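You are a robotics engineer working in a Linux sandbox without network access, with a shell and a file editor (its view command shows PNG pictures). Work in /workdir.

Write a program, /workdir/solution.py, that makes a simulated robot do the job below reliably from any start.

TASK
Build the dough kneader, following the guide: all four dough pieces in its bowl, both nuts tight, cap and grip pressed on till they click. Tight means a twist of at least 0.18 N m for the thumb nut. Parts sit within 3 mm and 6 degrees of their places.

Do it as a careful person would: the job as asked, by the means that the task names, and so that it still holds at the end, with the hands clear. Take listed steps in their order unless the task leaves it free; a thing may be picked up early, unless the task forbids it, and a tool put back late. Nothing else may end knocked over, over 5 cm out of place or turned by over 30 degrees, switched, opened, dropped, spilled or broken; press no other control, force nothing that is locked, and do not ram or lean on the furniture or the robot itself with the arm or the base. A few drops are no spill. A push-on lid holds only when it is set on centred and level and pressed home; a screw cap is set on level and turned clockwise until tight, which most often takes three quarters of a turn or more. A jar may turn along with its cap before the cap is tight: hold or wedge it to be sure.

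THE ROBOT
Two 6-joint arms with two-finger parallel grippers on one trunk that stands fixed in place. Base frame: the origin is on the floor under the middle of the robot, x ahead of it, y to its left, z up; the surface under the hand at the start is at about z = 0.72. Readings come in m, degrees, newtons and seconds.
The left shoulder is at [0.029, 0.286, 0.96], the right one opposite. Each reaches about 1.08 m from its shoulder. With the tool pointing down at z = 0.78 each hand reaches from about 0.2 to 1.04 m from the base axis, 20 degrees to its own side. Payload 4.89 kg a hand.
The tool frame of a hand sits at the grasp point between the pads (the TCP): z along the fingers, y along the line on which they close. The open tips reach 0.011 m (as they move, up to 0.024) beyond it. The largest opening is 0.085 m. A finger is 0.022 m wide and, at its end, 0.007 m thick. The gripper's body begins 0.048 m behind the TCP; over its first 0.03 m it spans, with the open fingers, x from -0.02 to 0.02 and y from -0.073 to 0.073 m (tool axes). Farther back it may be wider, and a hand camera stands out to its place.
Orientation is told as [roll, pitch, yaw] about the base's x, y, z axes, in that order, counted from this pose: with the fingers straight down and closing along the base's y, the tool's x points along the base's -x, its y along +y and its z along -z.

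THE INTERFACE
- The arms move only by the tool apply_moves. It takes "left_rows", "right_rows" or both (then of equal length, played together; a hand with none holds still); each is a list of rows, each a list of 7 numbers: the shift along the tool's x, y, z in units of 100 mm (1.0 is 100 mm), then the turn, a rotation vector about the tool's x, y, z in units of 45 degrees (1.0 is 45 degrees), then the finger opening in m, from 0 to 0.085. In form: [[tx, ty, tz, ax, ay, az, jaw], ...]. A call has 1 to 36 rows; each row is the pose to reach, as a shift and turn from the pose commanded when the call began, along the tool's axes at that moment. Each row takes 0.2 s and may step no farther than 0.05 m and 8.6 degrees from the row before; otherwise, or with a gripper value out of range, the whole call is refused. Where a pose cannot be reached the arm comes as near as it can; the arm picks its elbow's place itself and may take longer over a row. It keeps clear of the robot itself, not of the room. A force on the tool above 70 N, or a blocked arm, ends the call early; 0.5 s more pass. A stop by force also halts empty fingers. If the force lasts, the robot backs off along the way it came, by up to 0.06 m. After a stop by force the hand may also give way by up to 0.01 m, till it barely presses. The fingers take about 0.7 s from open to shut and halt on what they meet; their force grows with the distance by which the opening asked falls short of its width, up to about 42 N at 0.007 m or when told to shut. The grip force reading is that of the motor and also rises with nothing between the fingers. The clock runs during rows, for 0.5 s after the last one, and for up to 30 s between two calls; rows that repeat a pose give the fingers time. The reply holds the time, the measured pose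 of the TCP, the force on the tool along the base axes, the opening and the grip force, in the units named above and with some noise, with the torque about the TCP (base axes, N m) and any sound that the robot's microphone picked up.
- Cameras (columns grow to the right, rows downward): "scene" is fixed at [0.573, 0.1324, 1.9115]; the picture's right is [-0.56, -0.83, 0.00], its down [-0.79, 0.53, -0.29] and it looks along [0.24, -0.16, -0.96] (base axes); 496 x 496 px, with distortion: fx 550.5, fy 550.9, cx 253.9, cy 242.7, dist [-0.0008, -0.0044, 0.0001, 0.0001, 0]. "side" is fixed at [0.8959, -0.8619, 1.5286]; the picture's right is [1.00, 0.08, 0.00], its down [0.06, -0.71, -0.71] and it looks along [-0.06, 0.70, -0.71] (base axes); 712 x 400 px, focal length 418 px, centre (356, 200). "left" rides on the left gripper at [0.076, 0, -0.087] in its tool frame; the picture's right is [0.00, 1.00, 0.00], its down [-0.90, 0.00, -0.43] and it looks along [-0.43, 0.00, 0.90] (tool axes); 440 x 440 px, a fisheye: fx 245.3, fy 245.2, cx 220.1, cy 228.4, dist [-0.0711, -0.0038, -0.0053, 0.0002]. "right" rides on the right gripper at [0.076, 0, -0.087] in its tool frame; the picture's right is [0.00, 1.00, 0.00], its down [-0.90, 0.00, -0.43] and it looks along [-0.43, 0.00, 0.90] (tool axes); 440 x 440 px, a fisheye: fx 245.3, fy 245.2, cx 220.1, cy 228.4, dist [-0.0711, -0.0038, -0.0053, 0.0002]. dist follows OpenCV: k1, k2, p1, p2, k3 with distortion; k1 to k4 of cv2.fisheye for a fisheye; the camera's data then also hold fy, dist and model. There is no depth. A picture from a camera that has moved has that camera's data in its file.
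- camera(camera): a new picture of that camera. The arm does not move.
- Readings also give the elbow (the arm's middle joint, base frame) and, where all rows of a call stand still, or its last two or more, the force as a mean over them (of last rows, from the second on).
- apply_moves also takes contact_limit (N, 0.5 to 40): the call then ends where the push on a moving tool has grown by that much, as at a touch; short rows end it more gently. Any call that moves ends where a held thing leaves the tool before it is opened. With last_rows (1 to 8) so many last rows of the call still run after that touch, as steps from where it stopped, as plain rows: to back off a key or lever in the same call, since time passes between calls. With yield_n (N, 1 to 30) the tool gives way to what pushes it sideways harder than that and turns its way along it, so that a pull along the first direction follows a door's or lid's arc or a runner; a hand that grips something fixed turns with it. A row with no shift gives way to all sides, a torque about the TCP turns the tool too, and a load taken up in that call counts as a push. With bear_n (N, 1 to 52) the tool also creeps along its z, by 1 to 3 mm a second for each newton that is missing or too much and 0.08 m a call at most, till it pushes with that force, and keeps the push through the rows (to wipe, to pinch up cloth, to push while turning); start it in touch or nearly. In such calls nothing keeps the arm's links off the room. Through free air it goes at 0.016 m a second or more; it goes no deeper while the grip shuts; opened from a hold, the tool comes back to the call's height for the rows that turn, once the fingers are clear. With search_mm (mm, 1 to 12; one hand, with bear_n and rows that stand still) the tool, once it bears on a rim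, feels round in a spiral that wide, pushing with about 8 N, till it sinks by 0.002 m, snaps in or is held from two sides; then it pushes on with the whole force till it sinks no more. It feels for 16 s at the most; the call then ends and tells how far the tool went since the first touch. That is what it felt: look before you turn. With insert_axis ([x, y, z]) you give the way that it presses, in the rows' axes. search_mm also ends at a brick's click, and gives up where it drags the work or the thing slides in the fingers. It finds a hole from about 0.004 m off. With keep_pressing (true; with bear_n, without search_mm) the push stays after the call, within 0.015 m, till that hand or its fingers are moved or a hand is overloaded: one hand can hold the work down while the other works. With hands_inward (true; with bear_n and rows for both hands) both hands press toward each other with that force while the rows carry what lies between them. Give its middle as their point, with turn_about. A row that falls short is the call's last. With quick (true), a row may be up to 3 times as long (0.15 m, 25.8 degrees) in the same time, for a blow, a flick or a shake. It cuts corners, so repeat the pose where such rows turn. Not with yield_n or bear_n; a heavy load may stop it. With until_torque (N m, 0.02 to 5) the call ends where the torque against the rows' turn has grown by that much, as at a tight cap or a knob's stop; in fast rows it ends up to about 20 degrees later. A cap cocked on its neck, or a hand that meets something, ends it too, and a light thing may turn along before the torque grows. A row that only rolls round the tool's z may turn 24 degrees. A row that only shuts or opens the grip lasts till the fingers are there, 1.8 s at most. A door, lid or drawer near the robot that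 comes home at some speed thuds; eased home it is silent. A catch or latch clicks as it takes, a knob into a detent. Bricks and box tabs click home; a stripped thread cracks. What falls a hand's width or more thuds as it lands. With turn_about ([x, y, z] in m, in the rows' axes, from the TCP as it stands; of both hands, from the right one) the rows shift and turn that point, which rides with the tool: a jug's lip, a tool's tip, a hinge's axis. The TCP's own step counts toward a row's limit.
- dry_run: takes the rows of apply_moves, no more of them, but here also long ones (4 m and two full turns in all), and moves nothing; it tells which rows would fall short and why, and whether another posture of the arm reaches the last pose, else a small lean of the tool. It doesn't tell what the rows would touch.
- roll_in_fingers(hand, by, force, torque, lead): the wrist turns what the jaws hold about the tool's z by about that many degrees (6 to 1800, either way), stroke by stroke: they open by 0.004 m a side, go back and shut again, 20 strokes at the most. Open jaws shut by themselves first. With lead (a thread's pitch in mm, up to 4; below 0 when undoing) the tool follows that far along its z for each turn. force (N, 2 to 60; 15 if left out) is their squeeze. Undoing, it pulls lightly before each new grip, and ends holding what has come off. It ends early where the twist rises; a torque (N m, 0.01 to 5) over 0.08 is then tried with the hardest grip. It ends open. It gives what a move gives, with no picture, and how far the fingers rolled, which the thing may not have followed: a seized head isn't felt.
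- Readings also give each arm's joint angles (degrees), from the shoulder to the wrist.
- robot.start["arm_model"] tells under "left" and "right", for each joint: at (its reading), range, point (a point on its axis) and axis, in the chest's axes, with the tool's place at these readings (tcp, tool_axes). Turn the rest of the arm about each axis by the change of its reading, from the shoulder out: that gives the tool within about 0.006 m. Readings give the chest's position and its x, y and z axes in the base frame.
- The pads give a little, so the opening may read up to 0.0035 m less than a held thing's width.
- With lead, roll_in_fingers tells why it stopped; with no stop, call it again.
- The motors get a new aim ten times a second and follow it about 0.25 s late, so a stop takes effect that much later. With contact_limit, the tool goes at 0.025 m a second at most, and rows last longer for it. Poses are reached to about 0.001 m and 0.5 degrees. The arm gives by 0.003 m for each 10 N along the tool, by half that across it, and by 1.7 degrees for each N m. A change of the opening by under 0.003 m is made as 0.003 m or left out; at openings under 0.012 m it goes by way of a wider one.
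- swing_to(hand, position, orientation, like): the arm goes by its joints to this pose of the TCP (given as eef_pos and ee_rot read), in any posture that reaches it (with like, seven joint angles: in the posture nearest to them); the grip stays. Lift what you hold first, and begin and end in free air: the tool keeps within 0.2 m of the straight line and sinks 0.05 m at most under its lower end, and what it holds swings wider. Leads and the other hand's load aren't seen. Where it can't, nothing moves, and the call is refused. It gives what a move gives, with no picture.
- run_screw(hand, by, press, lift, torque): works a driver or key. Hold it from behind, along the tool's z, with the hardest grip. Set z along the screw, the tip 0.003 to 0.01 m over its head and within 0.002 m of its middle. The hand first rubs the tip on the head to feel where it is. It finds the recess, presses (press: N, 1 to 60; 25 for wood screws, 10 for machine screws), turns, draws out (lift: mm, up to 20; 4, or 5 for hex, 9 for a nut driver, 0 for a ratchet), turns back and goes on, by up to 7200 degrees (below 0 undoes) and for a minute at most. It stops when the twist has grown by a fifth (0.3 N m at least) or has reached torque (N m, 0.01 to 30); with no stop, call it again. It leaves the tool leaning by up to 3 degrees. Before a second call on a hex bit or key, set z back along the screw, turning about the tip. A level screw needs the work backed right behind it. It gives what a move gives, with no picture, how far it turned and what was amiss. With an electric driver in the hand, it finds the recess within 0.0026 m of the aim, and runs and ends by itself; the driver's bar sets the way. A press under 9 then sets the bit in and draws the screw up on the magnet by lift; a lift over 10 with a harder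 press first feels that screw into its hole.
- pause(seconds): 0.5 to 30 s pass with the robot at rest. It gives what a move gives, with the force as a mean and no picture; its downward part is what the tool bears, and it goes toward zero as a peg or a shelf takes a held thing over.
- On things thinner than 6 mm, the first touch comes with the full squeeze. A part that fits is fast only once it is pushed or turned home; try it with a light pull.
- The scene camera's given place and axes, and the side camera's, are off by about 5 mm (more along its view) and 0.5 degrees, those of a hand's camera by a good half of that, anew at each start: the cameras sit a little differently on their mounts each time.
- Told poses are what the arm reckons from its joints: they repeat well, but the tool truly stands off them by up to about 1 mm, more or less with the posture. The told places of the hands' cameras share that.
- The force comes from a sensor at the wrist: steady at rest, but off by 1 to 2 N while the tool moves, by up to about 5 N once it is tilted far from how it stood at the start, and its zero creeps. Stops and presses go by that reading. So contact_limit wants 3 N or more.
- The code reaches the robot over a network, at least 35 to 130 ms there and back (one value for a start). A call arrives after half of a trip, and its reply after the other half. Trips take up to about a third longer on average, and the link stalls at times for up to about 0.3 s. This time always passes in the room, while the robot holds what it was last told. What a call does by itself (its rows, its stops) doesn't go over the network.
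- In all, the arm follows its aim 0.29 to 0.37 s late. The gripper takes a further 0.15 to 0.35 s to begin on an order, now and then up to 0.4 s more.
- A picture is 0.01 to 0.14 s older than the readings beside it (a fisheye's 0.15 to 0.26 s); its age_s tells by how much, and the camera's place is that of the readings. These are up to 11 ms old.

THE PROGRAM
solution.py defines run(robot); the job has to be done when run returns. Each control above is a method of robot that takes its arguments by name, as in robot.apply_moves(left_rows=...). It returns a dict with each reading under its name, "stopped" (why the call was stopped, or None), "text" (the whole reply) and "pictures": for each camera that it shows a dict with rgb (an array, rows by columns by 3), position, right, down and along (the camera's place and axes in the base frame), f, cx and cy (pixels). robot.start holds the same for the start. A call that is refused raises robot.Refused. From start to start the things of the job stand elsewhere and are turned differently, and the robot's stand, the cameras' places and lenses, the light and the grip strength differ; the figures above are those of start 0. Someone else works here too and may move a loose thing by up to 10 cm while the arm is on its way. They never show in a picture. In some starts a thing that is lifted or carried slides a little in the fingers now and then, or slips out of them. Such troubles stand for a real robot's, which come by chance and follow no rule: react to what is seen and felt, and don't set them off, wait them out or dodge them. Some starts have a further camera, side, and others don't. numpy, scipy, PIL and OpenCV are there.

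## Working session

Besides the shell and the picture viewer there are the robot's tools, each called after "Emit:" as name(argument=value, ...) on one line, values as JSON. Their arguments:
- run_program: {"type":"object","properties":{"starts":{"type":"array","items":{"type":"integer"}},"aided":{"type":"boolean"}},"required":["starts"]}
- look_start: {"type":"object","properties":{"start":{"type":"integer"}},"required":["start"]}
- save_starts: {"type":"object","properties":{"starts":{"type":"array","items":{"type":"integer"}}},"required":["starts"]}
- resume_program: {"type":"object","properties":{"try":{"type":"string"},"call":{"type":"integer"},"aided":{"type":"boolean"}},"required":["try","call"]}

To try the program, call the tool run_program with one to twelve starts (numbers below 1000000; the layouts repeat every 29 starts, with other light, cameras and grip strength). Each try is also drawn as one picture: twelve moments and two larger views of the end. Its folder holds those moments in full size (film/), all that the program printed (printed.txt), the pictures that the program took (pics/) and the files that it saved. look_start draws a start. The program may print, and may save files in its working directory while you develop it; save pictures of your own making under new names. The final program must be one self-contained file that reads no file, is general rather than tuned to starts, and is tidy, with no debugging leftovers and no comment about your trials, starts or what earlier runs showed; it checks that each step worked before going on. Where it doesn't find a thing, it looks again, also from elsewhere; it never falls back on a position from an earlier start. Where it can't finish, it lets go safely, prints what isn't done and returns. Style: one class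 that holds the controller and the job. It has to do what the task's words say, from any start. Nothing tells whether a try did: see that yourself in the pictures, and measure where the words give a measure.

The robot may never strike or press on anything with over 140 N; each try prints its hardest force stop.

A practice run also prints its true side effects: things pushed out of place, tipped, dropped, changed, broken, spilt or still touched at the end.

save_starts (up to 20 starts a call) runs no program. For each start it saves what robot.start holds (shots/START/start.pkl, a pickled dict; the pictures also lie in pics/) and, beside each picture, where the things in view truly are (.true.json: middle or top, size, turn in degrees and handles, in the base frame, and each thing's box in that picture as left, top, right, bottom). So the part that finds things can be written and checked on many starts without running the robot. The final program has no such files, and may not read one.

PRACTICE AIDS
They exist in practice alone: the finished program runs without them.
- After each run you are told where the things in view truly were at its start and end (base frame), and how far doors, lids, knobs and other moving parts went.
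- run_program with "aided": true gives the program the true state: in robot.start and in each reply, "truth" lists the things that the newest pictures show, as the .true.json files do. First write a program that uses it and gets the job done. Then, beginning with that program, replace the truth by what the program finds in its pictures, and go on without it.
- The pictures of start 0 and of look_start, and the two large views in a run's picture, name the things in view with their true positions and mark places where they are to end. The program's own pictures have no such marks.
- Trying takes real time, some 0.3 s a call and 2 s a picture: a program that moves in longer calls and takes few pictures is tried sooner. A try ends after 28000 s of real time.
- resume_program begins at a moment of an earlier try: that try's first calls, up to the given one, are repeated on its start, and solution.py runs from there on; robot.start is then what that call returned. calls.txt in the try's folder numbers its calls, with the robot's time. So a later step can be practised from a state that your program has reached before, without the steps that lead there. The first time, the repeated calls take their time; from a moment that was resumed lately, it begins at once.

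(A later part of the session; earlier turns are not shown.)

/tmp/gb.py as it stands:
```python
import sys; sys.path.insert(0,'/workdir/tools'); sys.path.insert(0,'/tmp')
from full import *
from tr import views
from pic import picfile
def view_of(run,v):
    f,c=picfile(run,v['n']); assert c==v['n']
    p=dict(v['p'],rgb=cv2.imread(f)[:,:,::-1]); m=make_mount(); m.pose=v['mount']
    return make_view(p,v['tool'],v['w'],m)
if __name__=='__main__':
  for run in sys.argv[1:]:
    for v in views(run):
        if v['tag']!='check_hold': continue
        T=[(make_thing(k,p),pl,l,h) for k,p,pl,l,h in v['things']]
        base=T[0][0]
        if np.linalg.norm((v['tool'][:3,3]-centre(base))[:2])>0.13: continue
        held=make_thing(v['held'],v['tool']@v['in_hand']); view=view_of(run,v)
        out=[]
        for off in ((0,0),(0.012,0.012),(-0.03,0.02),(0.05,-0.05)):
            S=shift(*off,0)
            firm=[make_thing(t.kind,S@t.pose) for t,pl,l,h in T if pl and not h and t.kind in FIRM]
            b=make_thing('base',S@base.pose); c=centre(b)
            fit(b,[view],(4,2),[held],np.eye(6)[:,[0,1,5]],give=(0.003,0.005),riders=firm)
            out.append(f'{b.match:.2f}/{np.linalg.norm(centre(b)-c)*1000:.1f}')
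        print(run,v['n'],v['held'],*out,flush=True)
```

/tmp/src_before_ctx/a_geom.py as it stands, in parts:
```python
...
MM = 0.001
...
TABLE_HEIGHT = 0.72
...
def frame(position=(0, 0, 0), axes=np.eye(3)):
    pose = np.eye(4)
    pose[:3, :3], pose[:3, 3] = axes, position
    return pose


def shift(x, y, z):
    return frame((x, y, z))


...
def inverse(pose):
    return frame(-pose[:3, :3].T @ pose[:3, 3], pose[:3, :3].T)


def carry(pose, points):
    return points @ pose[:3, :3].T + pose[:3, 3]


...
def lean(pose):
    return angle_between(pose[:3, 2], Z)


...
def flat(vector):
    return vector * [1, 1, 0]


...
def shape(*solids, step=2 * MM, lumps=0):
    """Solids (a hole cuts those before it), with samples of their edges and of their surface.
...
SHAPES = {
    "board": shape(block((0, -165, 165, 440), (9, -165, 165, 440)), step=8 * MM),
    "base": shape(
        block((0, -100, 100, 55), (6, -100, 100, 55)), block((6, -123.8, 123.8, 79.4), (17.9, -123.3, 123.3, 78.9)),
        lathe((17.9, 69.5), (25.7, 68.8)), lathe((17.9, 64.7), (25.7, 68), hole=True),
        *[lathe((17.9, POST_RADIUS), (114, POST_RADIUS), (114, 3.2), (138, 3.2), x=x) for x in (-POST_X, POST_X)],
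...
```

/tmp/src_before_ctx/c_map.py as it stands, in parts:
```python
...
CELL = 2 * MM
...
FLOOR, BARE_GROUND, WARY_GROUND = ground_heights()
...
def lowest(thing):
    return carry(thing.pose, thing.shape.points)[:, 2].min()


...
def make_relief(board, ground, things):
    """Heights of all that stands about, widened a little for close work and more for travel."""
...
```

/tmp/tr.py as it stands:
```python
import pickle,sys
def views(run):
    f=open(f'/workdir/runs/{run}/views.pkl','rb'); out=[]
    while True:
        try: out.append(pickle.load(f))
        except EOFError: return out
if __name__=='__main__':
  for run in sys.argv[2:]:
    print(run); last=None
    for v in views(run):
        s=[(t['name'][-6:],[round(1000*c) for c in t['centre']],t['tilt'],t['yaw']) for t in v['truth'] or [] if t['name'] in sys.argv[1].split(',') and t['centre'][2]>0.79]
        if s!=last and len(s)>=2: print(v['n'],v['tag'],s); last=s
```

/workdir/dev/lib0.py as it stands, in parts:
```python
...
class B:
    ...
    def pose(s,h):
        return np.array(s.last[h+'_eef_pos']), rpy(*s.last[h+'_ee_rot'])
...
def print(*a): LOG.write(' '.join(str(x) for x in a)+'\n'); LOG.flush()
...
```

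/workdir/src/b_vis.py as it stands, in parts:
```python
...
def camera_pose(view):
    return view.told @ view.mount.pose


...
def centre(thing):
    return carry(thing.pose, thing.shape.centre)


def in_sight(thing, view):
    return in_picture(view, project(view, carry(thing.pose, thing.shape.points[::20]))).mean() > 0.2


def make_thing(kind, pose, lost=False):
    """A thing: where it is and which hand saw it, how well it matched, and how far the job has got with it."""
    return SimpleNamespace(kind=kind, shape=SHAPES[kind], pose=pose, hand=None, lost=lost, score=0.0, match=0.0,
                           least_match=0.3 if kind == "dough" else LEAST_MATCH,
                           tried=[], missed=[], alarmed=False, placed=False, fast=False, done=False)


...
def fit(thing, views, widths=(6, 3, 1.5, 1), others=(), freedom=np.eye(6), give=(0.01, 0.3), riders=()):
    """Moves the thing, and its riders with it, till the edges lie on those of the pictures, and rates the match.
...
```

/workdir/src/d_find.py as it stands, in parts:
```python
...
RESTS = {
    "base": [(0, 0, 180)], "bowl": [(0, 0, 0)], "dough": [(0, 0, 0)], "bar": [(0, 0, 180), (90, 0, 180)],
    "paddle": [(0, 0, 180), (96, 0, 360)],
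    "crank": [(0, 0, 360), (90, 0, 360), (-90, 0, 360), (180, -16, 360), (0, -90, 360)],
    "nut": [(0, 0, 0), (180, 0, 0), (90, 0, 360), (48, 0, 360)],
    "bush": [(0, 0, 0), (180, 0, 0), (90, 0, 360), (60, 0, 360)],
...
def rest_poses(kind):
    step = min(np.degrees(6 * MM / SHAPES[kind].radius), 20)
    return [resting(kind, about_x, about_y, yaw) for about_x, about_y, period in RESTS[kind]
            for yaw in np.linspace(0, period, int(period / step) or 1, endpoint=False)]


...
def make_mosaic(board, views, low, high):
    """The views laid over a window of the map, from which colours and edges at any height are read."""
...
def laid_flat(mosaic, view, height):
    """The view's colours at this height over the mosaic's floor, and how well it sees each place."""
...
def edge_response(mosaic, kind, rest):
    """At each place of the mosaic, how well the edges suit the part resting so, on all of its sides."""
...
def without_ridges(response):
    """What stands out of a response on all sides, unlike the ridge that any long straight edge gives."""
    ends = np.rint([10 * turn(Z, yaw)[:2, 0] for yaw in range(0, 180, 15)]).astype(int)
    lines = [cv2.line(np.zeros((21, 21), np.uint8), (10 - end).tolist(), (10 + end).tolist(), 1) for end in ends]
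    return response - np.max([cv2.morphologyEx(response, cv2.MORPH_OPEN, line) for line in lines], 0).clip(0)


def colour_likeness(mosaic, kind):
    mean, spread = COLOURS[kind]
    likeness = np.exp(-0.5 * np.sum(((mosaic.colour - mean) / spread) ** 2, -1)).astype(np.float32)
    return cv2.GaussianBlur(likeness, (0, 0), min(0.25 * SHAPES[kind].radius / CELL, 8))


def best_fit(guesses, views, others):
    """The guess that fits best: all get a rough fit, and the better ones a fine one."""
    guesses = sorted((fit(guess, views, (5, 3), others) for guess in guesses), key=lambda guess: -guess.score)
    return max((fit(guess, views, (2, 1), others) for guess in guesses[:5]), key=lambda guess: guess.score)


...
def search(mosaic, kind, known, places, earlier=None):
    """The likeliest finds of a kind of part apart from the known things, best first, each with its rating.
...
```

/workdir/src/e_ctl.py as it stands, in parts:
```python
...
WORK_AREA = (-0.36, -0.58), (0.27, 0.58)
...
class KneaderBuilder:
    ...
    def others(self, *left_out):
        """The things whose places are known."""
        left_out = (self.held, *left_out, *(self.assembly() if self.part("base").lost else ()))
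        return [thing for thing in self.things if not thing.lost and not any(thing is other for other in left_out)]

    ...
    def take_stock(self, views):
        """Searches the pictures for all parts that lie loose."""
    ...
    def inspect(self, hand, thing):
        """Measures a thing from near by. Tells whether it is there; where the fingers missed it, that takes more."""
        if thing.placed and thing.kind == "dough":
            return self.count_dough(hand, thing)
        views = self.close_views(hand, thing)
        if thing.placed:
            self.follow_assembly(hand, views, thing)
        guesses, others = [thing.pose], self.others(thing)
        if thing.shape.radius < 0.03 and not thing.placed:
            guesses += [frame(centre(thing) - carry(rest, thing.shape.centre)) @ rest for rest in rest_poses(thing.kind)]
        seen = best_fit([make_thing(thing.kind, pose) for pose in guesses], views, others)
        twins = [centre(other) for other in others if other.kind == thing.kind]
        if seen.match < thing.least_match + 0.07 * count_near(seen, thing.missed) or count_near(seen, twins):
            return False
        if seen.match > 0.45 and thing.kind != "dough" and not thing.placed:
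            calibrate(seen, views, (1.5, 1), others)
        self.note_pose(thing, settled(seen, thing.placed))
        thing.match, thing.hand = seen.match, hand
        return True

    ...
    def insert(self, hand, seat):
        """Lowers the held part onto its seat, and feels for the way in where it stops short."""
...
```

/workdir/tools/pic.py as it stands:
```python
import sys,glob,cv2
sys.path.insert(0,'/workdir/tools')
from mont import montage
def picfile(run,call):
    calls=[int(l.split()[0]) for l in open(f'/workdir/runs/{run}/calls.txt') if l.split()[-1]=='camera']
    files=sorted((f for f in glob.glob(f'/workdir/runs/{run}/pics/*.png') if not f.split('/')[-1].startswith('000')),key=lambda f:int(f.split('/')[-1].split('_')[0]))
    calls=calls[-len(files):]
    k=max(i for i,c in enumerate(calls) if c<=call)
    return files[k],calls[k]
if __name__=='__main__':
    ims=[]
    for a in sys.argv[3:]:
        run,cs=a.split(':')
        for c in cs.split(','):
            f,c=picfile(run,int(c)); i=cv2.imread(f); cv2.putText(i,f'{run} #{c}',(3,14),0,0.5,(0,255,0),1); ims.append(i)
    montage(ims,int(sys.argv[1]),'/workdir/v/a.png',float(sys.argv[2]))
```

```bash
cd /workdir; cat tools/lg.sh; grep -n "advance crank" runs/030_start104/log.txt | head; awk '/== advance crank/{f=1} /== advance cap/{f=0} f' runs/030_start104/log.txt | grep -v "^   # " | cut -c1-170 | head -70
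```

```text
#!/bin/bash
# lg.sh run from to  : compact log
sed -e 's/contact_limit/cl/' -e 's/stopped in row \([0-9]*\) ([a-z]* hand): the force on the tool changed.*/touch r\1/' -e 's/; the commanded pose.*one//' -e 's/follow_assembly/fa/' -e 's/right/R/g' -e 's/left/L/g' -e 's/ T \[[^]]*\]//' /workdir/runs/$1/log.txt | cut -c1-210 | awk -v a="$2" -v b="$3" 'BEGIN{on=(a=="")} a!="" && $0 ~ a {on=1} on && b!="" && $0 ~ b && seen {exit} on{print; seen=1}'
482:== advance crank call 417 t 1238 cpu 119 pics 125
511:== advance crank call 438 t 1283 cpu 124 pics 130
543:== advance crank call 473 t 1354 cpu 133 pics 142
575:== advance crank call 507 t 1420 cpu 143 pics 154
609:== advance crank call 541 t 1493 cpu 155 pics 166
== advance crank call 417 t 1238 cpu 119 pics 125
  > locate crank
   views till # 424
  inspect right crank  True 0.53 at [747.6 -201.8 725.3] lean 167.8 yaw 46 | minus truth [3.6 1.2 -19.7] tilt 10 yaw 46.0
  > pick right crank
  > glance crank
     fit glance crank match 0.67 score 182 moved [0.2 0.7 0.0] rot [ 0.1  0.1 -0.5]
  > set_down right
  > check_hold right
     fit check_hold crank match 0.35 score 25 moved [-0.0 -0.0 -0.0] rot [0. 0. 0.]
     fit check_hold crank match 0.40 score 36 moved [-0.3 -0.1 -0.4] rot [-0.  -0.1 -0. ]
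     fit check_hold crank match 0.42 score 41 moved [0.6 0.0 0.1] rot [-0.  -1.1 -0. ]
     fit check_hold crank match 0.42 score 42 moved [1.5 0.1 0.8] rot [-0.  -1.8 -0. ]
     fit check_hold crank match 0.19 score -16 moved [-0.2 -0.0 -0.1] rot [0.  1.1 0. ]
     held at [624.3 -322.2 748.8] lean 168.8 yaw 1 | minus truth [4.3 -4.2 -25.2] tilt 12 yaw 1.0
  > let_go right
     TRUTH moved crank [3.0 -12.0 -22.0] to [621.0 -329.0 738.0] -5.0 0
== advance crank call 438 t 1283 cpu 124 pics 130
  > locate crank
   views till # 444
  inspect right crank  False 0.53 at [623.1 -320.6 735.0] lean 167.6 yaw 1 | minus truth [2.1 8.4 -3.0] tilt 0 yaw -5.0
   high views till # 453
   views till # 459
  inspect right crank  True 0.56 at [619.9 -327.6 717.9] lean 179.9 yaw -5 | minus truth [-1.1 1.4 -20.1] tilt 0 yaw -5.0
  > pick right crank
  > glance crank
     fit glance crank match 0.62 score 156 moved [0.5 -0.1 0.0] rot [-0.   0.  -0.1]
  > set_down right
  > check_hold right
     fit check_hold crank match 0.37 score 26 moved [0.0 -0.0 0.0] rot [ 0. -0. -0.]
     fit check_hold crank match 0.41 score 35 moved [0.1 -0.0 0.3] rot [ 0.  -0.2 -0. ]
     fit check_hold crank match 0.39 score 31 moved [0.9 -0.1 0.3] rot [ 0.  -1.5 -0. ]
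     fit check_hold crank match 0.38 score 28 moved [1.4 -0.1 0.6] rot [ 0. -3. -0.]
     fit check_hold crank match 0.24 score -3 moved [-0.8 0.1 -0.4] rot [-0.   1.6  0. ]
     held at [623.2 -321.9 757.4] lean 179.8 yaw -5 | minus truth [-0.8 0.1 -19.6] tilt 0 yaw -5.0
  > let_go right
     TRUTH moved crank [-1.0 -1.0 -20.0] to [623.0 -323.0 738.0] 4.0 0
== advance crank call 473 t 1354 cpu 133 pics 142
  > locate crank
   views till # 479
  inspect right crank  False 0.56 at [623.4 -321.6 737.4] lean 179.7 yaw -5 | minus truth [0.4 1.4 -0.6] tilt 0 yaw 4.0
   high views till # 487
   views till # 493
  inspect right crank  True 0.56 at [622.1 -322.1 717.9] lean 179.8 yaw 4 | minus truth [-0.9 0.9 -20.1] tilt 0 yaw 4.0
  > pick right crank
  > glance crank
     fit glance crank match 0.54 score 106 moved [1.1 0.0 0.0] rot [0.  0.  0.1]
  > set_down right
  > check_hold right
     fit check_hold crank match 0.39 score 38 moved [0.0 -0.0 0.0] rot [ 0. -0.  0.]
     fit check_hold crank match 0.40 score 40 moved [0.0 -0.0 0.3] rot [-0.   0.3 -0. ]
     fit check_hold crank match 0.36 score 28 moved [0.7 -0.1 0.6] rot [ 0.  -1.7  0. ]
     fit check_hold crank match 0.14 score -31 moved [-0.0 0.0 0.3] rot [-0.   1.5 -0. ]
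     fit check_hold crank match 0.10 score -43 moved [0.5 -0.1 0.8] rot [ 0.  -0.4  0. ]
     held at [622.6 -321.4 757.9] lean 179.8 yaw -11 | minus truth [-0.4 0.6 -20.1] tilt 0 yaw -11.0
  > let_go right
     TRUTH moved crank [-3.0 0.0 -20.0] to [621.0 -323.0 738.0] -17.0 0
== advance crank call 507 t 1420 cpu 143 pics 154
  > locate crank
   views till # 513
  inspect right crank  False 0.56 at [623.4 -322.3 737.9] lean 179.8 yaw -11 | minus truth [2.4 0.7 -0.1] tilt 0 yaw -17.0
   high views till # 521
   views till # 527
  inspect right crank  True 0.53 at [620.1 -321.6 739.1] lean 0.2 yaw -17 | minus truth [-0.9 1.4 1.1] tilt 0 yaw -17.0
  > pick right crank
  > glance crank
     fit glance crank match 0.73 score 236 moved [1.0 -0.4 0.0] rot [ 0.  0. -0.]
  > insert right
  > check_hold right
     fit check_hold crank match 0.21 score -10 moved [0.0 0.0 0.0] rot [-0.  0. -0.]
```

```bash
cd /workdir; awk '/== advance crank/{f=1} /== advance cap/{f=0} f' runs/030_start100/log.txt | grep -v "^   # " | cut -c1-170 | head -70; echo; awk '/== advance crank/{f=1} /== advance cap/{f=0} f' runs/030_start87/log.txt | grep -v "^   # " | cut -c1-170 | head -50
```

```text
== advance crank call 444 t 1330 cpu 142 pics 133
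  > locate crank
   views till # 451
  inspect right crank  True 0.48 at [741.6 -188.2 727.9] lean 179.0 yaw 177 | minus truth [1.6 -1.2 -19.1] tilt 0 yaw 177.0
  SETBACK there is no way to take hold of the crank
== advance crank call 451 t 1344 cpu 149 pics 136
  > locate crank
   views till # 458
  inspect right crank  True 0.49 at [741.4 -187.9 727.9] lean 179.5 yaw 177 | minus truth [1.4 -0.9 -19.1] tilt 0 yaw 177.0
  SETBACK there is no way to take hold of the crank
   high views till # 508
  found base 0.54 [759.5 -71.7 798.5] 1 
  found bowl 0.55 [761.2 -71.5 789.0] 1 
  found bar 0.63 [759.4 -71.4 849.4] 1 
  found paddle 0.47 [760.7 -71.6 821.1] 2 
  found dough 0.57 [731.8 -98.2 766.2] 0 
  found dough 0.61 [782.5 -41.7 766.6] 0 
  found dough 0.65 [730.2 -47.9 765.6] 0 
  found dough 0.58 [791.0 -97.9 768.4] 0 
  found crank 0.51 [741.6 -187.6 746.9] 4 
  found nut 0.65 [653.1 -75.7 863.0] 1 
  found nut 0.66 [864.9 -68.0 866.1] 2 
  found bush 0.61 [758.7 -71.5 854.8] 1 
  found cap 0.64 [634.4 -468.4 729.4] 1 
  found grip 0.41 [962.9 352.6 730.6] 90 
== advance crank call 508 t 1472 cpu 167 pics 159
  > locate crank
   views till # 515
  inspect right crank  True 0.50 at [741.5 -187.7 748.8] lean 0.6 yaw 177 | minus truth [1.5 -0.7 1.8] tilt 0 yaw 177.0
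  > pick right crank
  > glance crank
     fit glance crank match 0.64 score 163 moved [0.7 0.3 0.0] rot [-0.  -0.  -0.3]
  > set_down right
  > check_hold right
     fit check_hold crank match 0.22 score -6 moved [0.0 0.0 0.0] rot [-0.  0. -0.]
     fit check_hold crank match 0.40 score 24 moved [1.0 0.0 0.4] rot [ 0.6 -0.6  0. ]
     fit check_hold crank match 0.41 score 25 moved [2.0 0.0 1.0] rot [ 1.2 -1.2  0. ]
     fit check_hold crank match 0.34 score 15 moved [2.8 0.0 1.4] rot [ 0.2 -0.2  0. ]
     fit check_hold crank match 0.17 score -21 moved [-0.4 -0.0 -0.2] rot [-0.  0. -0.]
     held at [782.4 -342.4 765.3] lean 1.5 yaw 135 | minus truth [2.4 -0.4 0.3] tilt 1 yaw 136.0
  > let_go right
== advance crank call 529 t 1526 cpu 168 pics 164
  > locate crank
   views till # 535
  inspect right crank  True 0.53 at [779.1 -343.0 748.8] lean 2.7 yaw 137 | minus truth [1.1 0.0 1.8] tilt 0 yaw 136.0
  > pick right crank
  > glance crank
     fit glance crank match 0.59 score 166 moved [-0.0 -0.4 0.0] rot [-0.   0.  -0.1]
  > insert right
  > check_hold right
     fit check_hold crank match 0.23 score -4 moved [-0.0 -0.0 -0.0] rot [ 0. -0.  0.]
     fit check_hold crank match 0.56 score 69 moved [1.9 0.1 1.5] rot [-0.   1.7 -0. ]
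     fit check_hold crank match 0.26 score 3 moved [-1.4 -0.1 -0.8] rot [ 0.  -3.4  0. ]
     fit check_hold crank match 0.24 score -4 moved [-0.5 -0.0 -0.1] rot [ 0.  -1.9  0. ]
     fit check_hold crank match 0.21 score -14 moved [0.4 0.0 0.3] rot [-0.   1.1 -0. ]
  > glance base
     fit glance base match 0.60 score 754 moved [0.5 0.5 0.0] rot [ 0.  -0.   0.2]
     held at [790.0 -70.5 924.1] lean 0.7 yaw 2 | minus truth [1.0 -0.5 3.1] tilt 2 yaw 3.0
  > check_hold right
     fit check_hold crank match 0.44 score 41 moved [0.0 0.0 0.0] rot [ 0. -0.  0.]
     fit check_hold crank match 0.48 score 51 moved [0.5 0.0 0.4] rot [ 0.  -1.6  0. ]
     fit check_hold crank match 0.43 score 40 moved [1.6 0.1 1.2] rot [ 0.  -0.5  0. ]
     fit check_hold crank match 0.31 score 14 moved [2.0 0.1 1.4] rot [-0.   2.3 -0. ]
     fit check_hold crank match 0.22 score -11 moved [-1.1 -0.1 -0.8] rot [ 0.  -0.6  0. ]
     held at [788.1 -69.8 899.5] lean 1.1 yaw 3 | minus truth [1.1 0.2 3.5] tilt 3 yaw 3.0
  > let_go right
     TRUTH moved bush [3.0 1.0 0.0] to [759.0 -71.0 853.0] -87.0 1
     TRUTH moved crank [5.0 2.0 -3.0] to [789.0 -70.0 881.0] 3.0 5
== advance crank call 553 t 1581 cpu 169 pics 170
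  > locate crank

== advance crank call 439 t 1282 cpu 119 pics 128
  > locate crank
   views till # 445
  inspect right crank  True 0.49 at [842.6 -262.4 726.8] lean 179.2 yaw -120 | minus truth [-1.4 0.6 -20.2] tilt 0 yaw -120.0
  > pick right crank
  > glance crank
     fit glance crank match 0.81 score 265 moved [0.1 0.4 0.0] rot [-0.  -0.   0.2]
  > set_down right
  > check_hold right
     fit check_hold crank match 0.36 score 46 moved [0.0 -0.0 0.0] rot [ 0. -0. -0.]
     fit check_hold crank match 0.36 score 47 moved [-0.1 0.0 0.6] rot [-0.   0.4  0. ]
     fit check_hold crank match 0.41 score 70 moved [0.9 -0.2 0.4] rot [ 0.  -4.6 -0. ]
     fit check_hold crank match 0.41 score 72 moved [1.2 -0.3 2.6] rot [ 0.  -5.8 -0. ]
     fit check_hold crank match 0.40 score 78 moved [-1.2 0.3 0.6] rot [-0.   2.4  0. ]
     held at [623.0 -382.3 758.7] lean 179.1 yaw 165 | minus truth [0.0 0.7 -20.3] tilt 0 yaw 166.0
  > let_go right
     TRUTH moved crank [4.0 0.0 -19.0] to [627.0 -382.0 738.0] 167.0 0
== advance crank call 459 t 1325 cpu 125 pics 133
  > locate crank
   views till # 465
  inspect right crank  False 0.49 at [623.3 -381.5 737.4] lean 179.5 yaw 165 | minus truth [-3.7 0.5 -0.6] tilt 0 yaw 167.0
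   high views till # 473
   views till # 479
  inspect right crank  True 0.57 at [626.5 -381.2 739.2] lean 0.4 yaw 167 | minus truth [-0.5 0.8 1.2] tilt 0 yaw 167.0
  > pick right crank
  > glance crank
     fit glance crank match 0.79 score 293 moved [0.3 0.2 0.0] rot [0.  0.  0.1]
  > insert right
  > check_hold right
     fit check_hold crank match 0.33 score 45 moved [-0.0 0.0 -0.0] rot [ 0.  0. -0.]
     fit check_hold crank match 0.56 score 164 moved [-1.6 0.6 -0.9] rot [ 0.   1.8 -0. ]
     fit check_hold crank match 0.56 score 163 moved [-1.6 0.5 1.5] rot [ 0.   2.1 -0. ]
     fit check_hold crank match 0.35 score 53 moved [-1.6 0.5 1.6] rot [ 0.   0.7 -0. ]
     fit check_hold crank match 0.28 score 16 moved [-1.4 0.5 -0.6] rot [-0.  -1.5  0. ]
  > glance base
     fit glance base match 0.55 score 538 moved [-0.3 0.3 0.0] rot [0. 0. 0.]
     held at [762.2 -63.3 920.0] lean 1.5 yaw -19 | minus truth [-0.8 0.7 -0.0] tilt 3 yaw -19.0
  > let_go right
     TRUTH moved crank [2.0 -1.0 -4.0] to [770.0 -65.0 880.0] -19.0 3
== advance crank call 494 t 1402 cpu 136 pics 145
  > locate crank
   views till # 500
  > follow_assembly right crank
     fit follow_assembly base match 0.61 score 3196 moved [-0.0 0.1 -0.2] rot [0.  0.1 0. ]
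  inspect right crank placed True 0.65 at [769.6 -64.9 881.5] lean 3.1 yaw -19 | minus truth [-0.4 0.1 1.5] tilt 3 yaw -19.0
  in_place crank True [0.3 2.  5.6] fast False
```

```bash
cd /workdir; for r in 87 100 104 90; do echo "--- $r"; grep "found grip" runs/030_start$r/log.txt | head -1; awk '/== advance grip/{f=1} f' runs/030_start$r/log.txt | grep -E "^==|inspect|SETB|> pick|> set_down|> insert|views till|TRUTH" | cut -c1-170 | head -24; done
```

```text
--- 87
  found grip 0.35 [819.0 496.3 719.8] 83 
== advance grip call 543 t 1505 cpu 143 pics 159
   views till # 550
  inspect left grip  False 0.35 at [819.0 496.3 719.8] lean 82.6 yaw -80 | minus truth [-56.0 115.3 -21.2] tilt 84 yaw 169.0
   high views till # 559
   views till # 565
  inspect left grip  True 0.46 at [875.6 381.8 742.0] lean 83.5 yaw 0 | minus truth [0.6 0.8 1.0] tilt 84 yaw 169.0
  > pick left grip
  > set_down left
== advance grip call 581 t 1598 cpu 153 pics 171
   views till # 589
  inspect right grip  True 0.48 at [621.4 -268.4 742.4] lean 0.0 yaw -1 | minus truth [-0.6 0.6 1.4] tilt 0 yaw 162.0
  > pick right grip
  > insert right
== advance grip call 604 t 1651 cpu 156 pics 176
   views till # 610
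  inspect right grip placed True 0.60 at [796.9 -73.7 903.4] lean 1.9 yaw 12 | minus truth [-1.1 0.3 1.4] tilt 2 yaw 172.0
     TRUTH moved grip [1.0 -1.0 -3.0] to [799.0 -75.0 899.0] 172.0 1
== advance grip call 627 t 1712 cpu 158 pics 179
   views till # 633
  inspect right grip placed True 0.59 at [797.4 -74.0 902.3] lean 2.0 yaw 13 | minus truth [-0.6 1.0 1.3] tilt 2 yaw 172.0
--- 100
  found grip 0.51 [956.1 332.9 742.7] 85 
== advance grip call 587 t 1649 cpu 175 pics 181
   views till # 594
  inspect left grip  False 0.41 at [962.9 352.6 730.6] lean 90.3 yaw -97 | minus truth [1.9 -4.4 -1.4] tilt 86 yaw 95.0
   high views till # 603
   views till # 609
  inspect left grip  True 0.40 at [960.7 354.7 733.7] lean 87.1 yaw -80 | minus truth [-0.3 -2.3 1.7] tilt 86 yaw 95.0
  > pick left grip
  > set_down left
     TRUTH moved grip [4.0 3.0 0.0] to [580.0 -301.0 732.0] 42.0 85
== advance grip call 624 t 1736 cpu 185 pics 193
   views till # 632
  inspect right grip  True 0.51 at [581.7 -301.5 733.8] lean 84.8 yaw -140 | minus truth [1.7 -0.5 1.8] tilt 85 yaw 42.0
  > pick right grip
  > set_down right
== advance grip call 648 t 1790 cpu 186 pics 198
   views till # 654
  inspect right grip  True 0.53 at [759.7 -453.7 752.1] lean 0.0 yaw -135 | minus truth [1.7 -0.7 2.1] tilt 0 yaw 73.0
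  > pick right grip
  > insert right
== advance grip call 669 t 1835 cpu 188 pics 203
   views till # 675
  inspect right grip placed True 0.59 at [821.6 -68.0 903.2] lean 0.7 yaw -102 | minus truth [1.6 -1.0 1.2] tilt 1 yaw 103.0
== advance grip call 694 t 1901 cpu 189 pics 206
   views till # 700
--- 104
  found grip 0.34 [780.1 374.6 742.1] 92 
== advance grip call 575 t 1561 cpu 161 pics 177
   views till # 582
  inspect left grip  False 0.34 at [780.1 374.6 742.1] lean 92.0 yaw 75 | minus truth [4.1 -8.4 1.1] tilt 85 yaw 63.0
   high views till # 590
   views till # 596
  inspect left grip  True 0.41 at [775.7 382.4 741.9] lean 85.4 yaw -109 | minus truth [-0.3 -0.6 0.9] tilt 85 yaw 63.0
  > pick left grip
  > set_down left
== advance grip call 611 t 1641 cpu 172 pics 189
   views till # 619
  inspect right grip  True 0.47 at [622.4 -304.3 733.5] lean 85.5 yaw -135 | minus truth [-0.6 1.7 1.5] tilt 85 yaw 36.0
  > pick right grip
  > set_down right
== advance grip call 635 t 1696 cpu 174 pics 194
   views till # 641
  inspect right grip  True 0.55 at [805.7 -400.9 751.3] lean 0.0 yaw 1 | minus truth [-1.3 1.1 1.3] tilt 0 yaw -31.0
  > pick right grip
  > insert right
== advance grip call 655 t 1739 cpu 175 pics 199
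   views till # 661
  inspect right grip placed True 0.53 at [799.9 -54.7 902.9] lean 1.7 yaw 32 | minus truth [-1.1 1.3 0.9] tilt 1 yaw -2.0
     TRUTH moved grip [2.0 0.0 -3.0] to [801.0 -57.0 899.0] -2.0 0
== advance grip call 678 t 1799 cpu 177 pics 202
   views till # 684
--- 90
  found grip 0.54 [805.3 305.2 741.9] 87 
== advance grip call 511 t 1491 cpu 130 pics 145
   views till # 519
  inspect left grip  True 0.55 at [810.9 305.3 741.5] lean 84.6 yaw 3 | minus truth [-0.1 0.3 0.5] tilt 85 yaw 12.0
  > pick left grip
  > set_down left
  SETBACK the part slipped out of the fingers
== advance grip call 527 t 1531 cpu 134 pics 149
   high views till # 535
   views till # 541
  inspect left grip  True 0.57 at [823.6 276.4 741.2] lean 86.6 yaw 8 | minus truth [-0.4 0.4 0.2] tilt 86 yaw 9.0
  > pick left grip
  > set_down left
     TRUTH moved grip [-2.0 10.0 -13.0] to [533.0 -129.0 732.0] 50.0 85
== advance grip call 556 t 1594 cpu 141 pics 158
   views till # 564
  inspect right grip  False 0.57 at [524.5 -128.6 741.9] lean 0.1 yaw 45 | minus truth [-8.5 0.4 9.9] tilt 85 yaw 50.0
   high views till # 573
   views till # 579
  inspect right grip  True 0.40 at [533.2 -128.6 732.7] lean 85.4 yaw -132 | minus truth [0.2 0.4 0.7] tilt 85 yaw 50.0
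  > pick right grip
  > set_down right
== advance grip call 594 t 1680 cpu 150 pics 170
   views till # 600
  inspect right grip  True 0.47 at [708.9 -451.8 750.8] lean 0.0 yaw -2 | minus truth [-0.1 -0.8 0.8] tilt 0 yaw 101.0
```

```bash
cd /workdir && python - <<'E'
def sub(path, old, new):
    s=open(path).read(); assert s.count(old)==1, (path, old[:50], s.count(old)); open(path,'w').write(s.replace(old,new))
F='src/d_find.py'; C='src/e_ctl.py'
sub(F,'''    """The guess that fits best: all get a rough fit, and the better ones a fine one."""
    guesses = sorted((fit(guess, views, (5, 3), others) for guess in guesses), key=lambda guess: -guess.score)
    return max((fit(guess, views, (2, 1), others) for guess in guesses[:5]), key=lambda guess: guess.score)
''','''    """The guess that fits best without sinking into the table: all get a rough fit, and the better ones a fine one."""
    def fitted(guess, widths):
        fit(guess, views, widths, others)
        if lowest(guess) < TABLE_HEIGHT - 7 * MM:
            guess.match, guess.score = 0.0, -np.inf
        return guess

    guesses = sorted((fitted(guess, (5, 3)) for guess in guesses), key=lambda guess: -guess.score)
    return max((fitted(guess, (2, 1)) for guess in guesses[:5]), key=lambda guess: guess.score)


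def tipped_poses(thing):
    """The other ways in which a loose thing may rest in its place. A long one keeps its direction."""
    rests = rest_poses(thing.kind) if len(RESTS[thing.kind]) > 1 else []
    if thing.shape.radius > 0.03:
        rests = [rest for rest in rests if abs(rest[:3, 0] @ thing.pose[:3, 0]) > 0.95]
    return [frame(centre(thing) - carry(rest, thing.shape.centre)) @ rest for rest in rests]
''')
sub(C,'''        guesses, others = [thing.pose], self.others(thing)
        if thing.shape.radius < 0.03 and not thing.placed:
            guesses += [frame(centre(thing) - carry(rest, thing.shape.centre)) @ rest for rest in rest_poses(thing.kind)]
''','''        guesses, others = [thing.pose, *(() if thing.placed else tipped_poses(thing))], self.others(thing)
''')
E
cat > /tmp/o12.py <<'E'
import sys; sys.path.insert(0,'/tmp')
from gb import *
print({k:round(s.radius,3) for k,s in SHAPES.items()})
for r in rest_poses('crank')[::12]: print(round(lean(r)),carry(r,SHAPES['crank'].centre).round(4))
E
python /tmp/o12.py; sed -n 165,215p src/a_geom.py
```

```text
{'board': np.float64(0.47), 'base': np.float64(0.162), 'bowl': np.float64(0.126), 'paddle': np.float64(0.092), 'dough': np.float64(0.033), 'bar': np.float64(0.124), 'nut': np.float64(0.022), 'bush': np.float64(0.026), 'crank': np.float64(0.05), 'cap': np.float64(0.017), 'grip': np.float64(0.029)}
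0 [0.     0.     0.0176]
0 [0.     0.     0.0176]
0 [0.     0.     0.0176]
0 [0.     0.     0.0176]
0 [0.     0.     0.0176]
90 [0.    0.    0.013]
90 [0.    0.    0.013]
90 [0.    0.    0.013]
90 [0.    0.    0.013]
90 [0.    0.    0.013]
90 [0.    0.    0.013]
90 [0.    0.    0.013]
90 [0.    0.    0.013]
164 [0.     0.     0.0094]
164 [0.     0.     0.0094]
164 [0.     0.     0.0094]
164 [0.     0.     0.0094]
90 [0.     0.     0.0445]
90 [0.     0.     0.0445]
90 [0.     0.     0.0445]
90 [0.     0.     0.0445]
90 [0.     0.     0.0445]


POST_X, POST_RADIUS, CRANK_PIN_X = 106, 8.9, 61
SHAPES = {
    "board": shape(block((0, -165, 165, 440), (9, -165, 165, 440)), step=8 * MM),
    "base": shape(
        block((0, -100, 100, 55), (6, -100, 100, 55)), block((6, -123.8, 123.8, 79.4), (17.9, -123.3, 123.3, 78.9)),
        lathe((17.9, 69.5), (25.7, 68.8)), lathe((17.9, 64.7), (25.7, 68), hole=True),
        *[lathe((17.9, POST_RADIUS), (114, POST_RADIUS), (114, 3.2), (138, 3.2), x=x) for x in (-POST_X, POST_X)],
        step=3 * MM),
    "bowl": shape(
        lathe((0, 62), (80, 84.7)), lathe((3.5, 59.5), (80, 82), hole=True), lathe((3.5, 3), (19.5, 3)), step=3 * MM),
    "paddle": shape(
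        lathe((0, 16), (18, 12.8), (18, 7.1), (113, 7.1)), blade(1), blade(-1),
        block((113, -4.4, 4.4, 4.4), (126, -4.4, 4.4, 4.4)), lathe((126, 2.1), (135.6, 2.1))),
    "dough": shape(
        lathe(*[(17 - 17 * np.cos(a), 20 * np.sin(a)) for a in np.radians(np.arange(10, 171, 16))]), lumps=3),
    "bar": shape(
        block((0, -122, 122, 20), (11.7, -122, 122, 20)), lathe((0, 11.7), (11.7, 11.7), hole=True),
        *[lathe((0, 4.4), (11.7, 4.4), x=x, hole=True) for x in (-POST_X, POST_X)], step=3 * MM),
    "nut": shape(lathe((0, 8.9), (5, 8.9), (5, 13.9), (18, 13.9)), lathe((0, 3.8), (18, 3.8), hole=True)),
    "bush": shape(lathe((0, 10.5), (11, 10.5), (11, 17), (21, 17)), lathe((0, 8.2), (21, 7.3), hole=True)),
    "crank": shape(
        block((0, -14, 75, 13), (14.1, -14, 75, 13)), block((0, -4.7, 4.7, 4.7), (14.1, -4.7, 4.7, 4.7), hole=True),
        lathe((14.1, 3.4), (35.2, 3.4), x=CRANK_PIN_X)),
    "cap": shape(
        lathe((0, 11), (11.7, 11), (14.2, 6.5), (15, 1)), lathe((0, 3.8), (9, 2.5), hole=True), step=1.5 * MM),
    "grip": shape(lathe((0, 10.8), (36, 13.4), (43.2, 7.7)), lathe((0, 5.6), (22, 3.6), hole=True)),
}


# ---------------------------------------------------------------- the robot's build

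UPPER_ARM, FOREARM, WRIST_OFFSET, WRIST_LINK, TOOL_LENGTH = 0.425, 0.392, 0.134, 0.1, 0.242
JOINT_LIMITS = np.array([[-160, -90, 9, -60, 15, -170], [160, 108, 155, 268, 165, 170]])
CAMERA_PLACE = np.array([0.076, 0, -0.087])
CAMERA_PITCH = 25.5
TOOL_DOWN = turn(Y, 180)


def arm_side(hand):
    """+1 for the right arm and -1 for the left, and where its first two joint axes cross."""
    side = 1 if hand == "right" else -1
    return side, np.array([0.06, -0.42 * side, 0.96])


def arm_pose(hand, joints):
    """The tool's pose, and the elbow and the wrist's joints, at these joint angles."""
    side, shoulder = arm_side(hand)
    pan, lift, bend, wrist, swing, roll = np.radians(joints)
    out = np.array([np.cos(pan), side * np.sin(pan), 0])
```

```bash
cd /workdir && python - <<'E'
def sub(path, old, new):
    s=open(path).read(); assert s.count(old)==1, (path, old[:50], s.count(old)); open(path,'w').write(s.replace(old,new))
sub('src/d_find.py',"    return [frame(centre(thing) - carry(rest, thing.shape.centre)) @ rest for rest in rests]","    return [frame(flat(centre(thing)) + lowest(thing) * Z) @ rest for rest in rests]")
E
cat > /tmp/o8.py <<'E'
import sys; sys.path.insert(0,'/tmp')
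from gb import *
NAMES = {'kneader base': 'base', 'kneader bowl': 'bowl', 'dough paddle': 'paddle', 'dough piece': 'dough', 'cross bar': 'bar',
         'brass bush': 'bush', 'crank arm': 'crank', 'thumb nut': 'nut', 'red cap': 'cap', 'wooden grip': 'grip'}
for run in sys.argv[1:]:
    V=views(run); t0=time.time()
    n=next(i for i,v in enumerate(V) if not all(t[3] for t in v['things']))
    vs=[]
    for v in V[:n]:
        v=dict(v); v['mount']=([u for u in V[n:] if u['hand']==v['hand']] or [v])[0]['mount']; vs.append(view_of(run,v))
    T=[(NAMES[t['name']],np.array(t['centre'])) for v in V[:n] for t in v['truth'] or [] if t['name'] in NAMES]
    b=KneaderBuilder(SimpleNamespace(start={})); b.board=make_thing('board',V[n]['board']); b.take_stock(vs)
    def err(t):
        if t.lost: return 'LOST'
        d=min([centre(t)-c for kk,c in T if kk==t.kind],key=np.linalg.norm)*1000
        return f'{np.hypot(*d[:2]):.0f}/{d[2]:.0f}'
    print(run,round(time.time()-t0),*[f"{t.kind[:3]}:{err(t)}" for t in b.things],flush=True)
E
export OMP_NUM_THREADS=1; cd /tmp/t
( timeout 570 python /tmp/o8.py 030_start87 030_start90 030_start98 021_start60 021_start62 020_start38 020_start30 021_start64 > a.txt 2>&1 &
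timeout 570 python /tmp/o8.py 030_start100 030_start103 030_start104 021_start66 021_start68 021_start70 020_start43 020_start44 > b.txt 2>&1; wait); cat a.txt b.txt
```

```text
030_start87 51 bas:2/0 bow:2/-0 bar:1/1 pad:1/1 dou:1/-2 dou:2/-1 dou:1/-2 dou:1/-1 cra:1/1 nut:1/1 nut:3/6 bus:2/2 cap:1/1 gri:135/-9
030_start90 51 bas:1/0 bow:1/-0 bar:1/1 pad:0/1 dou:1/-2 dou:0/-2 dou:0/-1 dou:0/-2 cra:0/0 nut:2/2 nut:0/1 bus:1/1 cap:1/1 gri:1/1
030_start98 49 bas:1/1 bow:1/0 bar:2/1 pad:2/1 dou:1/-2 dou:0/4 dou:1/-3 dou:2/-2 cra:2/0 nut:2/0 nut:2/1 bus:2/1 cap:2/1 gri:1/-0
021_start60 52 bas:1/1 bow:1/0 bar:1/1 pad:1/0 dou:1/-1 dou:2/-2 dou:1/-2 dou:1/-3 cra:1/1 nut:1/1 nut:5/-1 bus:1/2 cap:1/2 gri:1/1
021_start62 49 bas:1/-0 bow:0/-1 bar:2/0 pad:2/0 dou:0/-1 dou:0/-2 dou:1/-0 dou:2/-0 cra:1/-0 nut:2/0 nut:2/0 bus:2/0 cap:2/1 gri:1/0
020_start38 50 bas:0/2 bow:1/1 bar:1/1 pad:1/1 dou:2/-0 dou:3/-0 dou:3/1 dou:1/-1 cra:1/1 nut:1/1 nut:2/1 bus:2/1 cap:1/1 gri:1/1
020_start30 57 bas:0/0 bow:1/1 bar:1/1 pad:1/1 dou:1/-2 dou:1/-2 dou:2/-2 dou:3/3 cra:1/2 nut:1/1 nut:1/1 bus:2/-1 cap:2/1 gri:1/1
021_start64 52 bas:1/1 bow:1/-0 bar:1/0 pad:2/0 dou:3/-1 dou:1/-2 dou:2/-1 dou:2/-3 cra:2/0 nut:1/2 nut:2/1 bus:1/1 cap:1/1 gri:1/0
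030_start100 54 bas:0/2 bow:1/1 bar:2/1 pad:2/1 dou:1/-2 dou:0/-2 dou:1/-1 dou:0/-2 cra:2/1 nut:2/2 nut:2/1 bus:1/1 cap:2/2 gri:0/2
030_start103 51 bas:2/1 bow:0/0 bar:2/0 pad:2/0 dou:1/0 dou:1/-2 dou:1/-3 dou:0/-1 cra:1/1 nut:2/1 nut:3/5 bus:2/2 cap:2/1 gri:0/0
030_start104 50 bas:2/2 bow:1/0 bar:1/-0 pad:1/-0 dou:1/-1 dou:1/-0 dou:1/-3 dou:1/0 cra:2/1 nut:1/1 nut:4/6 bus:2/1 cap:1/2 gri:7/1
021_start66 50 bas:2/1 bow:1/-0 bar:2/0 pad:2/1 dou:1/-2 dou:2/-0 dou:1/-1 dou:2/-1 cra:2/1 nut:2/1 nut:3/5 bus:2/1 cap:2/2 gri:1/1
021_start68 51 bas:2/1 bow:1/1 bar:2/1 pad:1/1 dou:1/-1 dou:0/-0 dou:1/0 dou:1/-1 cra:1/1 nut:2/2 nut:1/2 bus:1/2 cap:1/2 gri:2/2
021_start70 51 bas:2/-1 bow:0/-0 bar:2/0 pad:2/0 dou:2/-1 dou:1/-3 dou:0/-2 dou:1/-3 cra:2/0 nut:2/1 nut:4/5 bus:1/0 cap:2/1 gri:1/-0
020_start43 54 bas:1/0 bow:1/0 bar:1/1 pad:1/1 dou:1/-2 dou:1/-2 dou:1/-4 dou:1/-2 cra:1/1 nut:2/1 nut:2/1 bus:1/-0 cap:1/1 gri:1/1
020_start44 52 bas:1/1 bow:1/1 bar:1/0 pad:2/0 dou:2/2 dou:2/-3 dou:1/-1 dou:1/-2 cra:2/1 nut:1/1 nut:2/0 bus:1/1 cap:2/1 gri:1/0
```

```bash
cd /tmp/t && cat > /tmp/o13.py <<'E'
import sys; sys.path.insert(0,'/tmp')
from gb import *
run='030_start87'
V=views(run); n=20
vs=[]
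for v in V[:n]:
    v=dict(v); v['mount']=([u for u in V[n:] if u['hand']==v['hand']] or [v])[0]['mount']; vs.append(view_of(run,v))
board=make_thing('board',V[n]['board']); mos=make_mosaic(board,vs,*WORK_AREA)
known=[make_thing(k,p) for k,p,pl,l,h in V[21]['things'][:-1]]
tot=0;w=1e-6
for v in vs:
    c,wt=laid_flat(mos,v,0.012); tot=tot+wt[...,None]*c; w=w+wt
im=(tot/w[...,None]).clip(0,255).astype(np.uint8)[:,:,::-1]
R=without_ridges(np.array([edge_response(mos,'grip',r) for r in rest_poses('grip')]).max(0))
unseen = make_relief(board, BARE_GROUND - FLOOR, known).near[mos.window] < 0.008
like=colour_likeness(mos,'grip')
g=lambda a:cv2.cvtColor(np.clip(a,0,255).astype(np.uint8),cv2.COLOR_GRAY2BGR)
cv2.imwrite('/workdir/v/a.png',cv2.resize(np.vstack([np.hstack([im,g(like*255)]),np.hstack([g(R*700*unseen),g(R*(0.4+like)*700*unseen)])]),None,fx=1.3,fy=1.3))
for f in search(mos,'grip',known,12): print(centre(f).round(3),round(f.match,2),round(f.score),round(f.rating,1),round(lean(f.pose)))
E
OMP_NUM_THREADS=1 python /tmp/o13.py
```

```text
[0.746 0.375 0.732] 0.27 10 12.5 85
[0.825 0.475 0.732] 0.31 34 11.5 91
[0.874 0.381 0.732] 0.28 16 9.0 77
[0.676 0.44  0.742] 0.32 24 7.3 75
[ 1.015 -0.242  0.737] 0.29 16 4.6 82
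[0.65  0.445 0.742] 0.29 11 3.3 76
[0.785 0.437 0.73 ] 0.27 10 3.2 71
[0.765 0.421 0.738] 0.26 4 1.4 3
```

View /workdir/v/a.png

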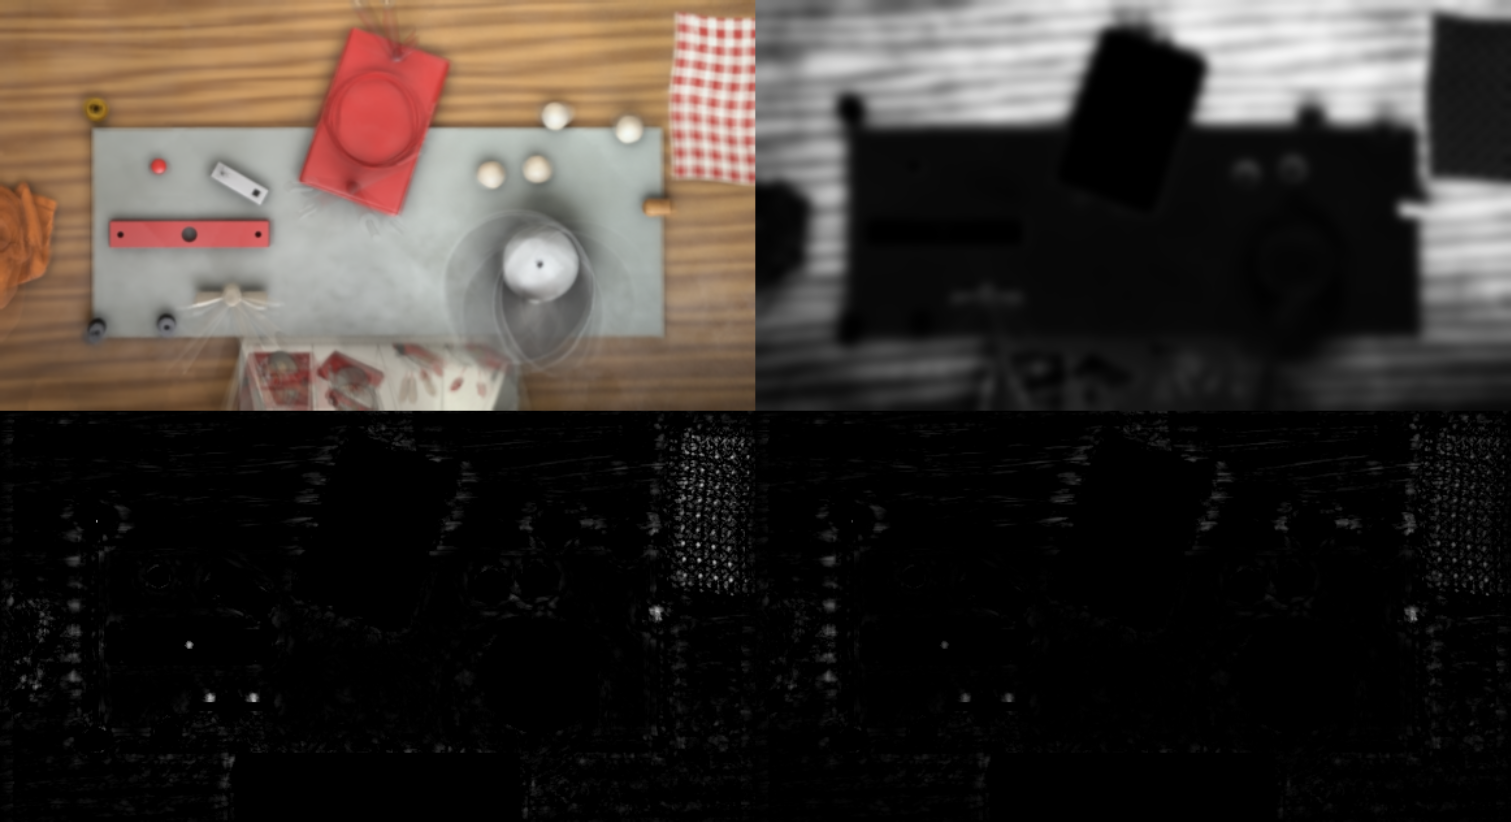

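```bash
cd /tmp/t && cat > /tmp/o14.py <<'E'
import sys; sys.path.insert(0,'/tmp')
from gb import *
for run in ('030_start87','030_start104'):
    V=views(run); n=20
    vs=[]
    for v in V[:n]:
        v=dict(v); v['mount']=([u for u in V[n:] if u['hand']==v['hand']] or [v])[0]['mount']; vs.append(view_of(run,v))
    board=make_thing('board',V[n]['board']); mosaic=make_mosaic(board,vs,*WORK_AREA)
    known=[make_thing(k,p) for k,p,pl,l,h in V[21]['things'][:-1]]
    tr=[np.array(t['centre']) for v in V[:n] for t in v['truth'] or [] if t['name']=='wooden grip'][-1]
    kind='grip'; rests=rest_poses(kind)
    responses=np.array([edge_response(mosaic,kind,r) for r in rests]); E=without_ridges(responses.max(0))
    near=np.linalg.norm((mosaic.floor-carry(inverse(board.pose),tr))[...,:2],axis=-1)<0.015
    peak=np.unravel_index((E*near).argmax(),E.shape); print(run,tr,carry(board.pose,mosaic.floor[peak]).round(3))
    nearby=np.linalg.norm(mosaic.floor-mosaic.floor[peak],axis=-1)<4*CELL
    R,spots=responses[:,nearby],mosaic.floor[nearby]
    for tries,thr,dzs,widths in ((7,2.55,(0,),(5,3)),(14,2.85,(0,),(5,3)),(7,2.55,(-4,4),(5,3)),(7,2.55,(0,),(3,2)),(14,2.85,(0,),(3,2)),(7,2.55,(0,5),(3,2))):
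        guesses=[]
        for k in np.argsort(-R.max(1)):
            pose = board.pose @ frame(spots[R[k].argmax()]) @ rests[k]
            if len(guesses) < tries and all(np.trace(pose[:3, :3].T @ other.pose[:3, :3]) < thr for other in guesses): guesses.append(make_thing(kind, pose))
        guesses=[make_thing(kind,shift(0,0,dz*MM)@g.pose) for g in guesses for dz in dzs]
        views_ = sorted((view for view in mosaic.views if in_sight(guesses[0], view)),key=lambda view: np.linalg.norm(camera_pose(view)[:3, 3] - centre(guesses[0])))[:5]
        G=sorted((fit(g,views_,widths,known) for g in guesses),key=lambda g:-g.score)
        f=max((fit(g,views_,(2,1),known) for g in G[:5]),key=lambda g:g.score)
        print('  ',tries,thr,dzs,widths,((centre(f)-tr)*1000).round(),round(f.match,2),round(f.score))
E
OMP_NUM_THREADS=1 python /tmp/o14.py
```

```text
030_start87 [0.881 0.38  0.741] [0.872 0.38  0.728]
   7 2.55 (0,) (5, 3) [-7.  1. -9.] 0.28 16
   14 2.85 (0,) (5, 3) [-0.  0.  2.] 0.48 136
   7 2.55 (-4, 4) (5, 3) [ -7.   1. -10.] 0.27 11
   7 2.55 (0,) (3, 2) [-9. -1. -2.] 0.23 -12
   14 2.85 (0,) (3, 2) [-2. -0.  3.] 0.33 47
   7 2.55 (0, 5) (3, 2) [-9. -1. -2.] 0.23 -12
030_start104 [0.773 0.377 0.741] [0.777 0.374 0.729]
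   7 2.55 (0,) (5, 3) [ 7. -2.  1.] 0.34 55
   14 2.85 (0,) (5, 3) [ 7. -2.  1.] 0.34 55
   7 2.55 (-4, 4) (5, 3) [ 7. -2.  1.] 0.35 62
   7 2.55 (0,) (3, 2) [ 7. -2.  1.] 0.34 56
   14 2.85 (0,) (3, 2) [ 7. -2.  1.] 0.34 56
   7 2.55 (0, 5) (3, 2) [ 7. -2.  1.] 0.34 56
```

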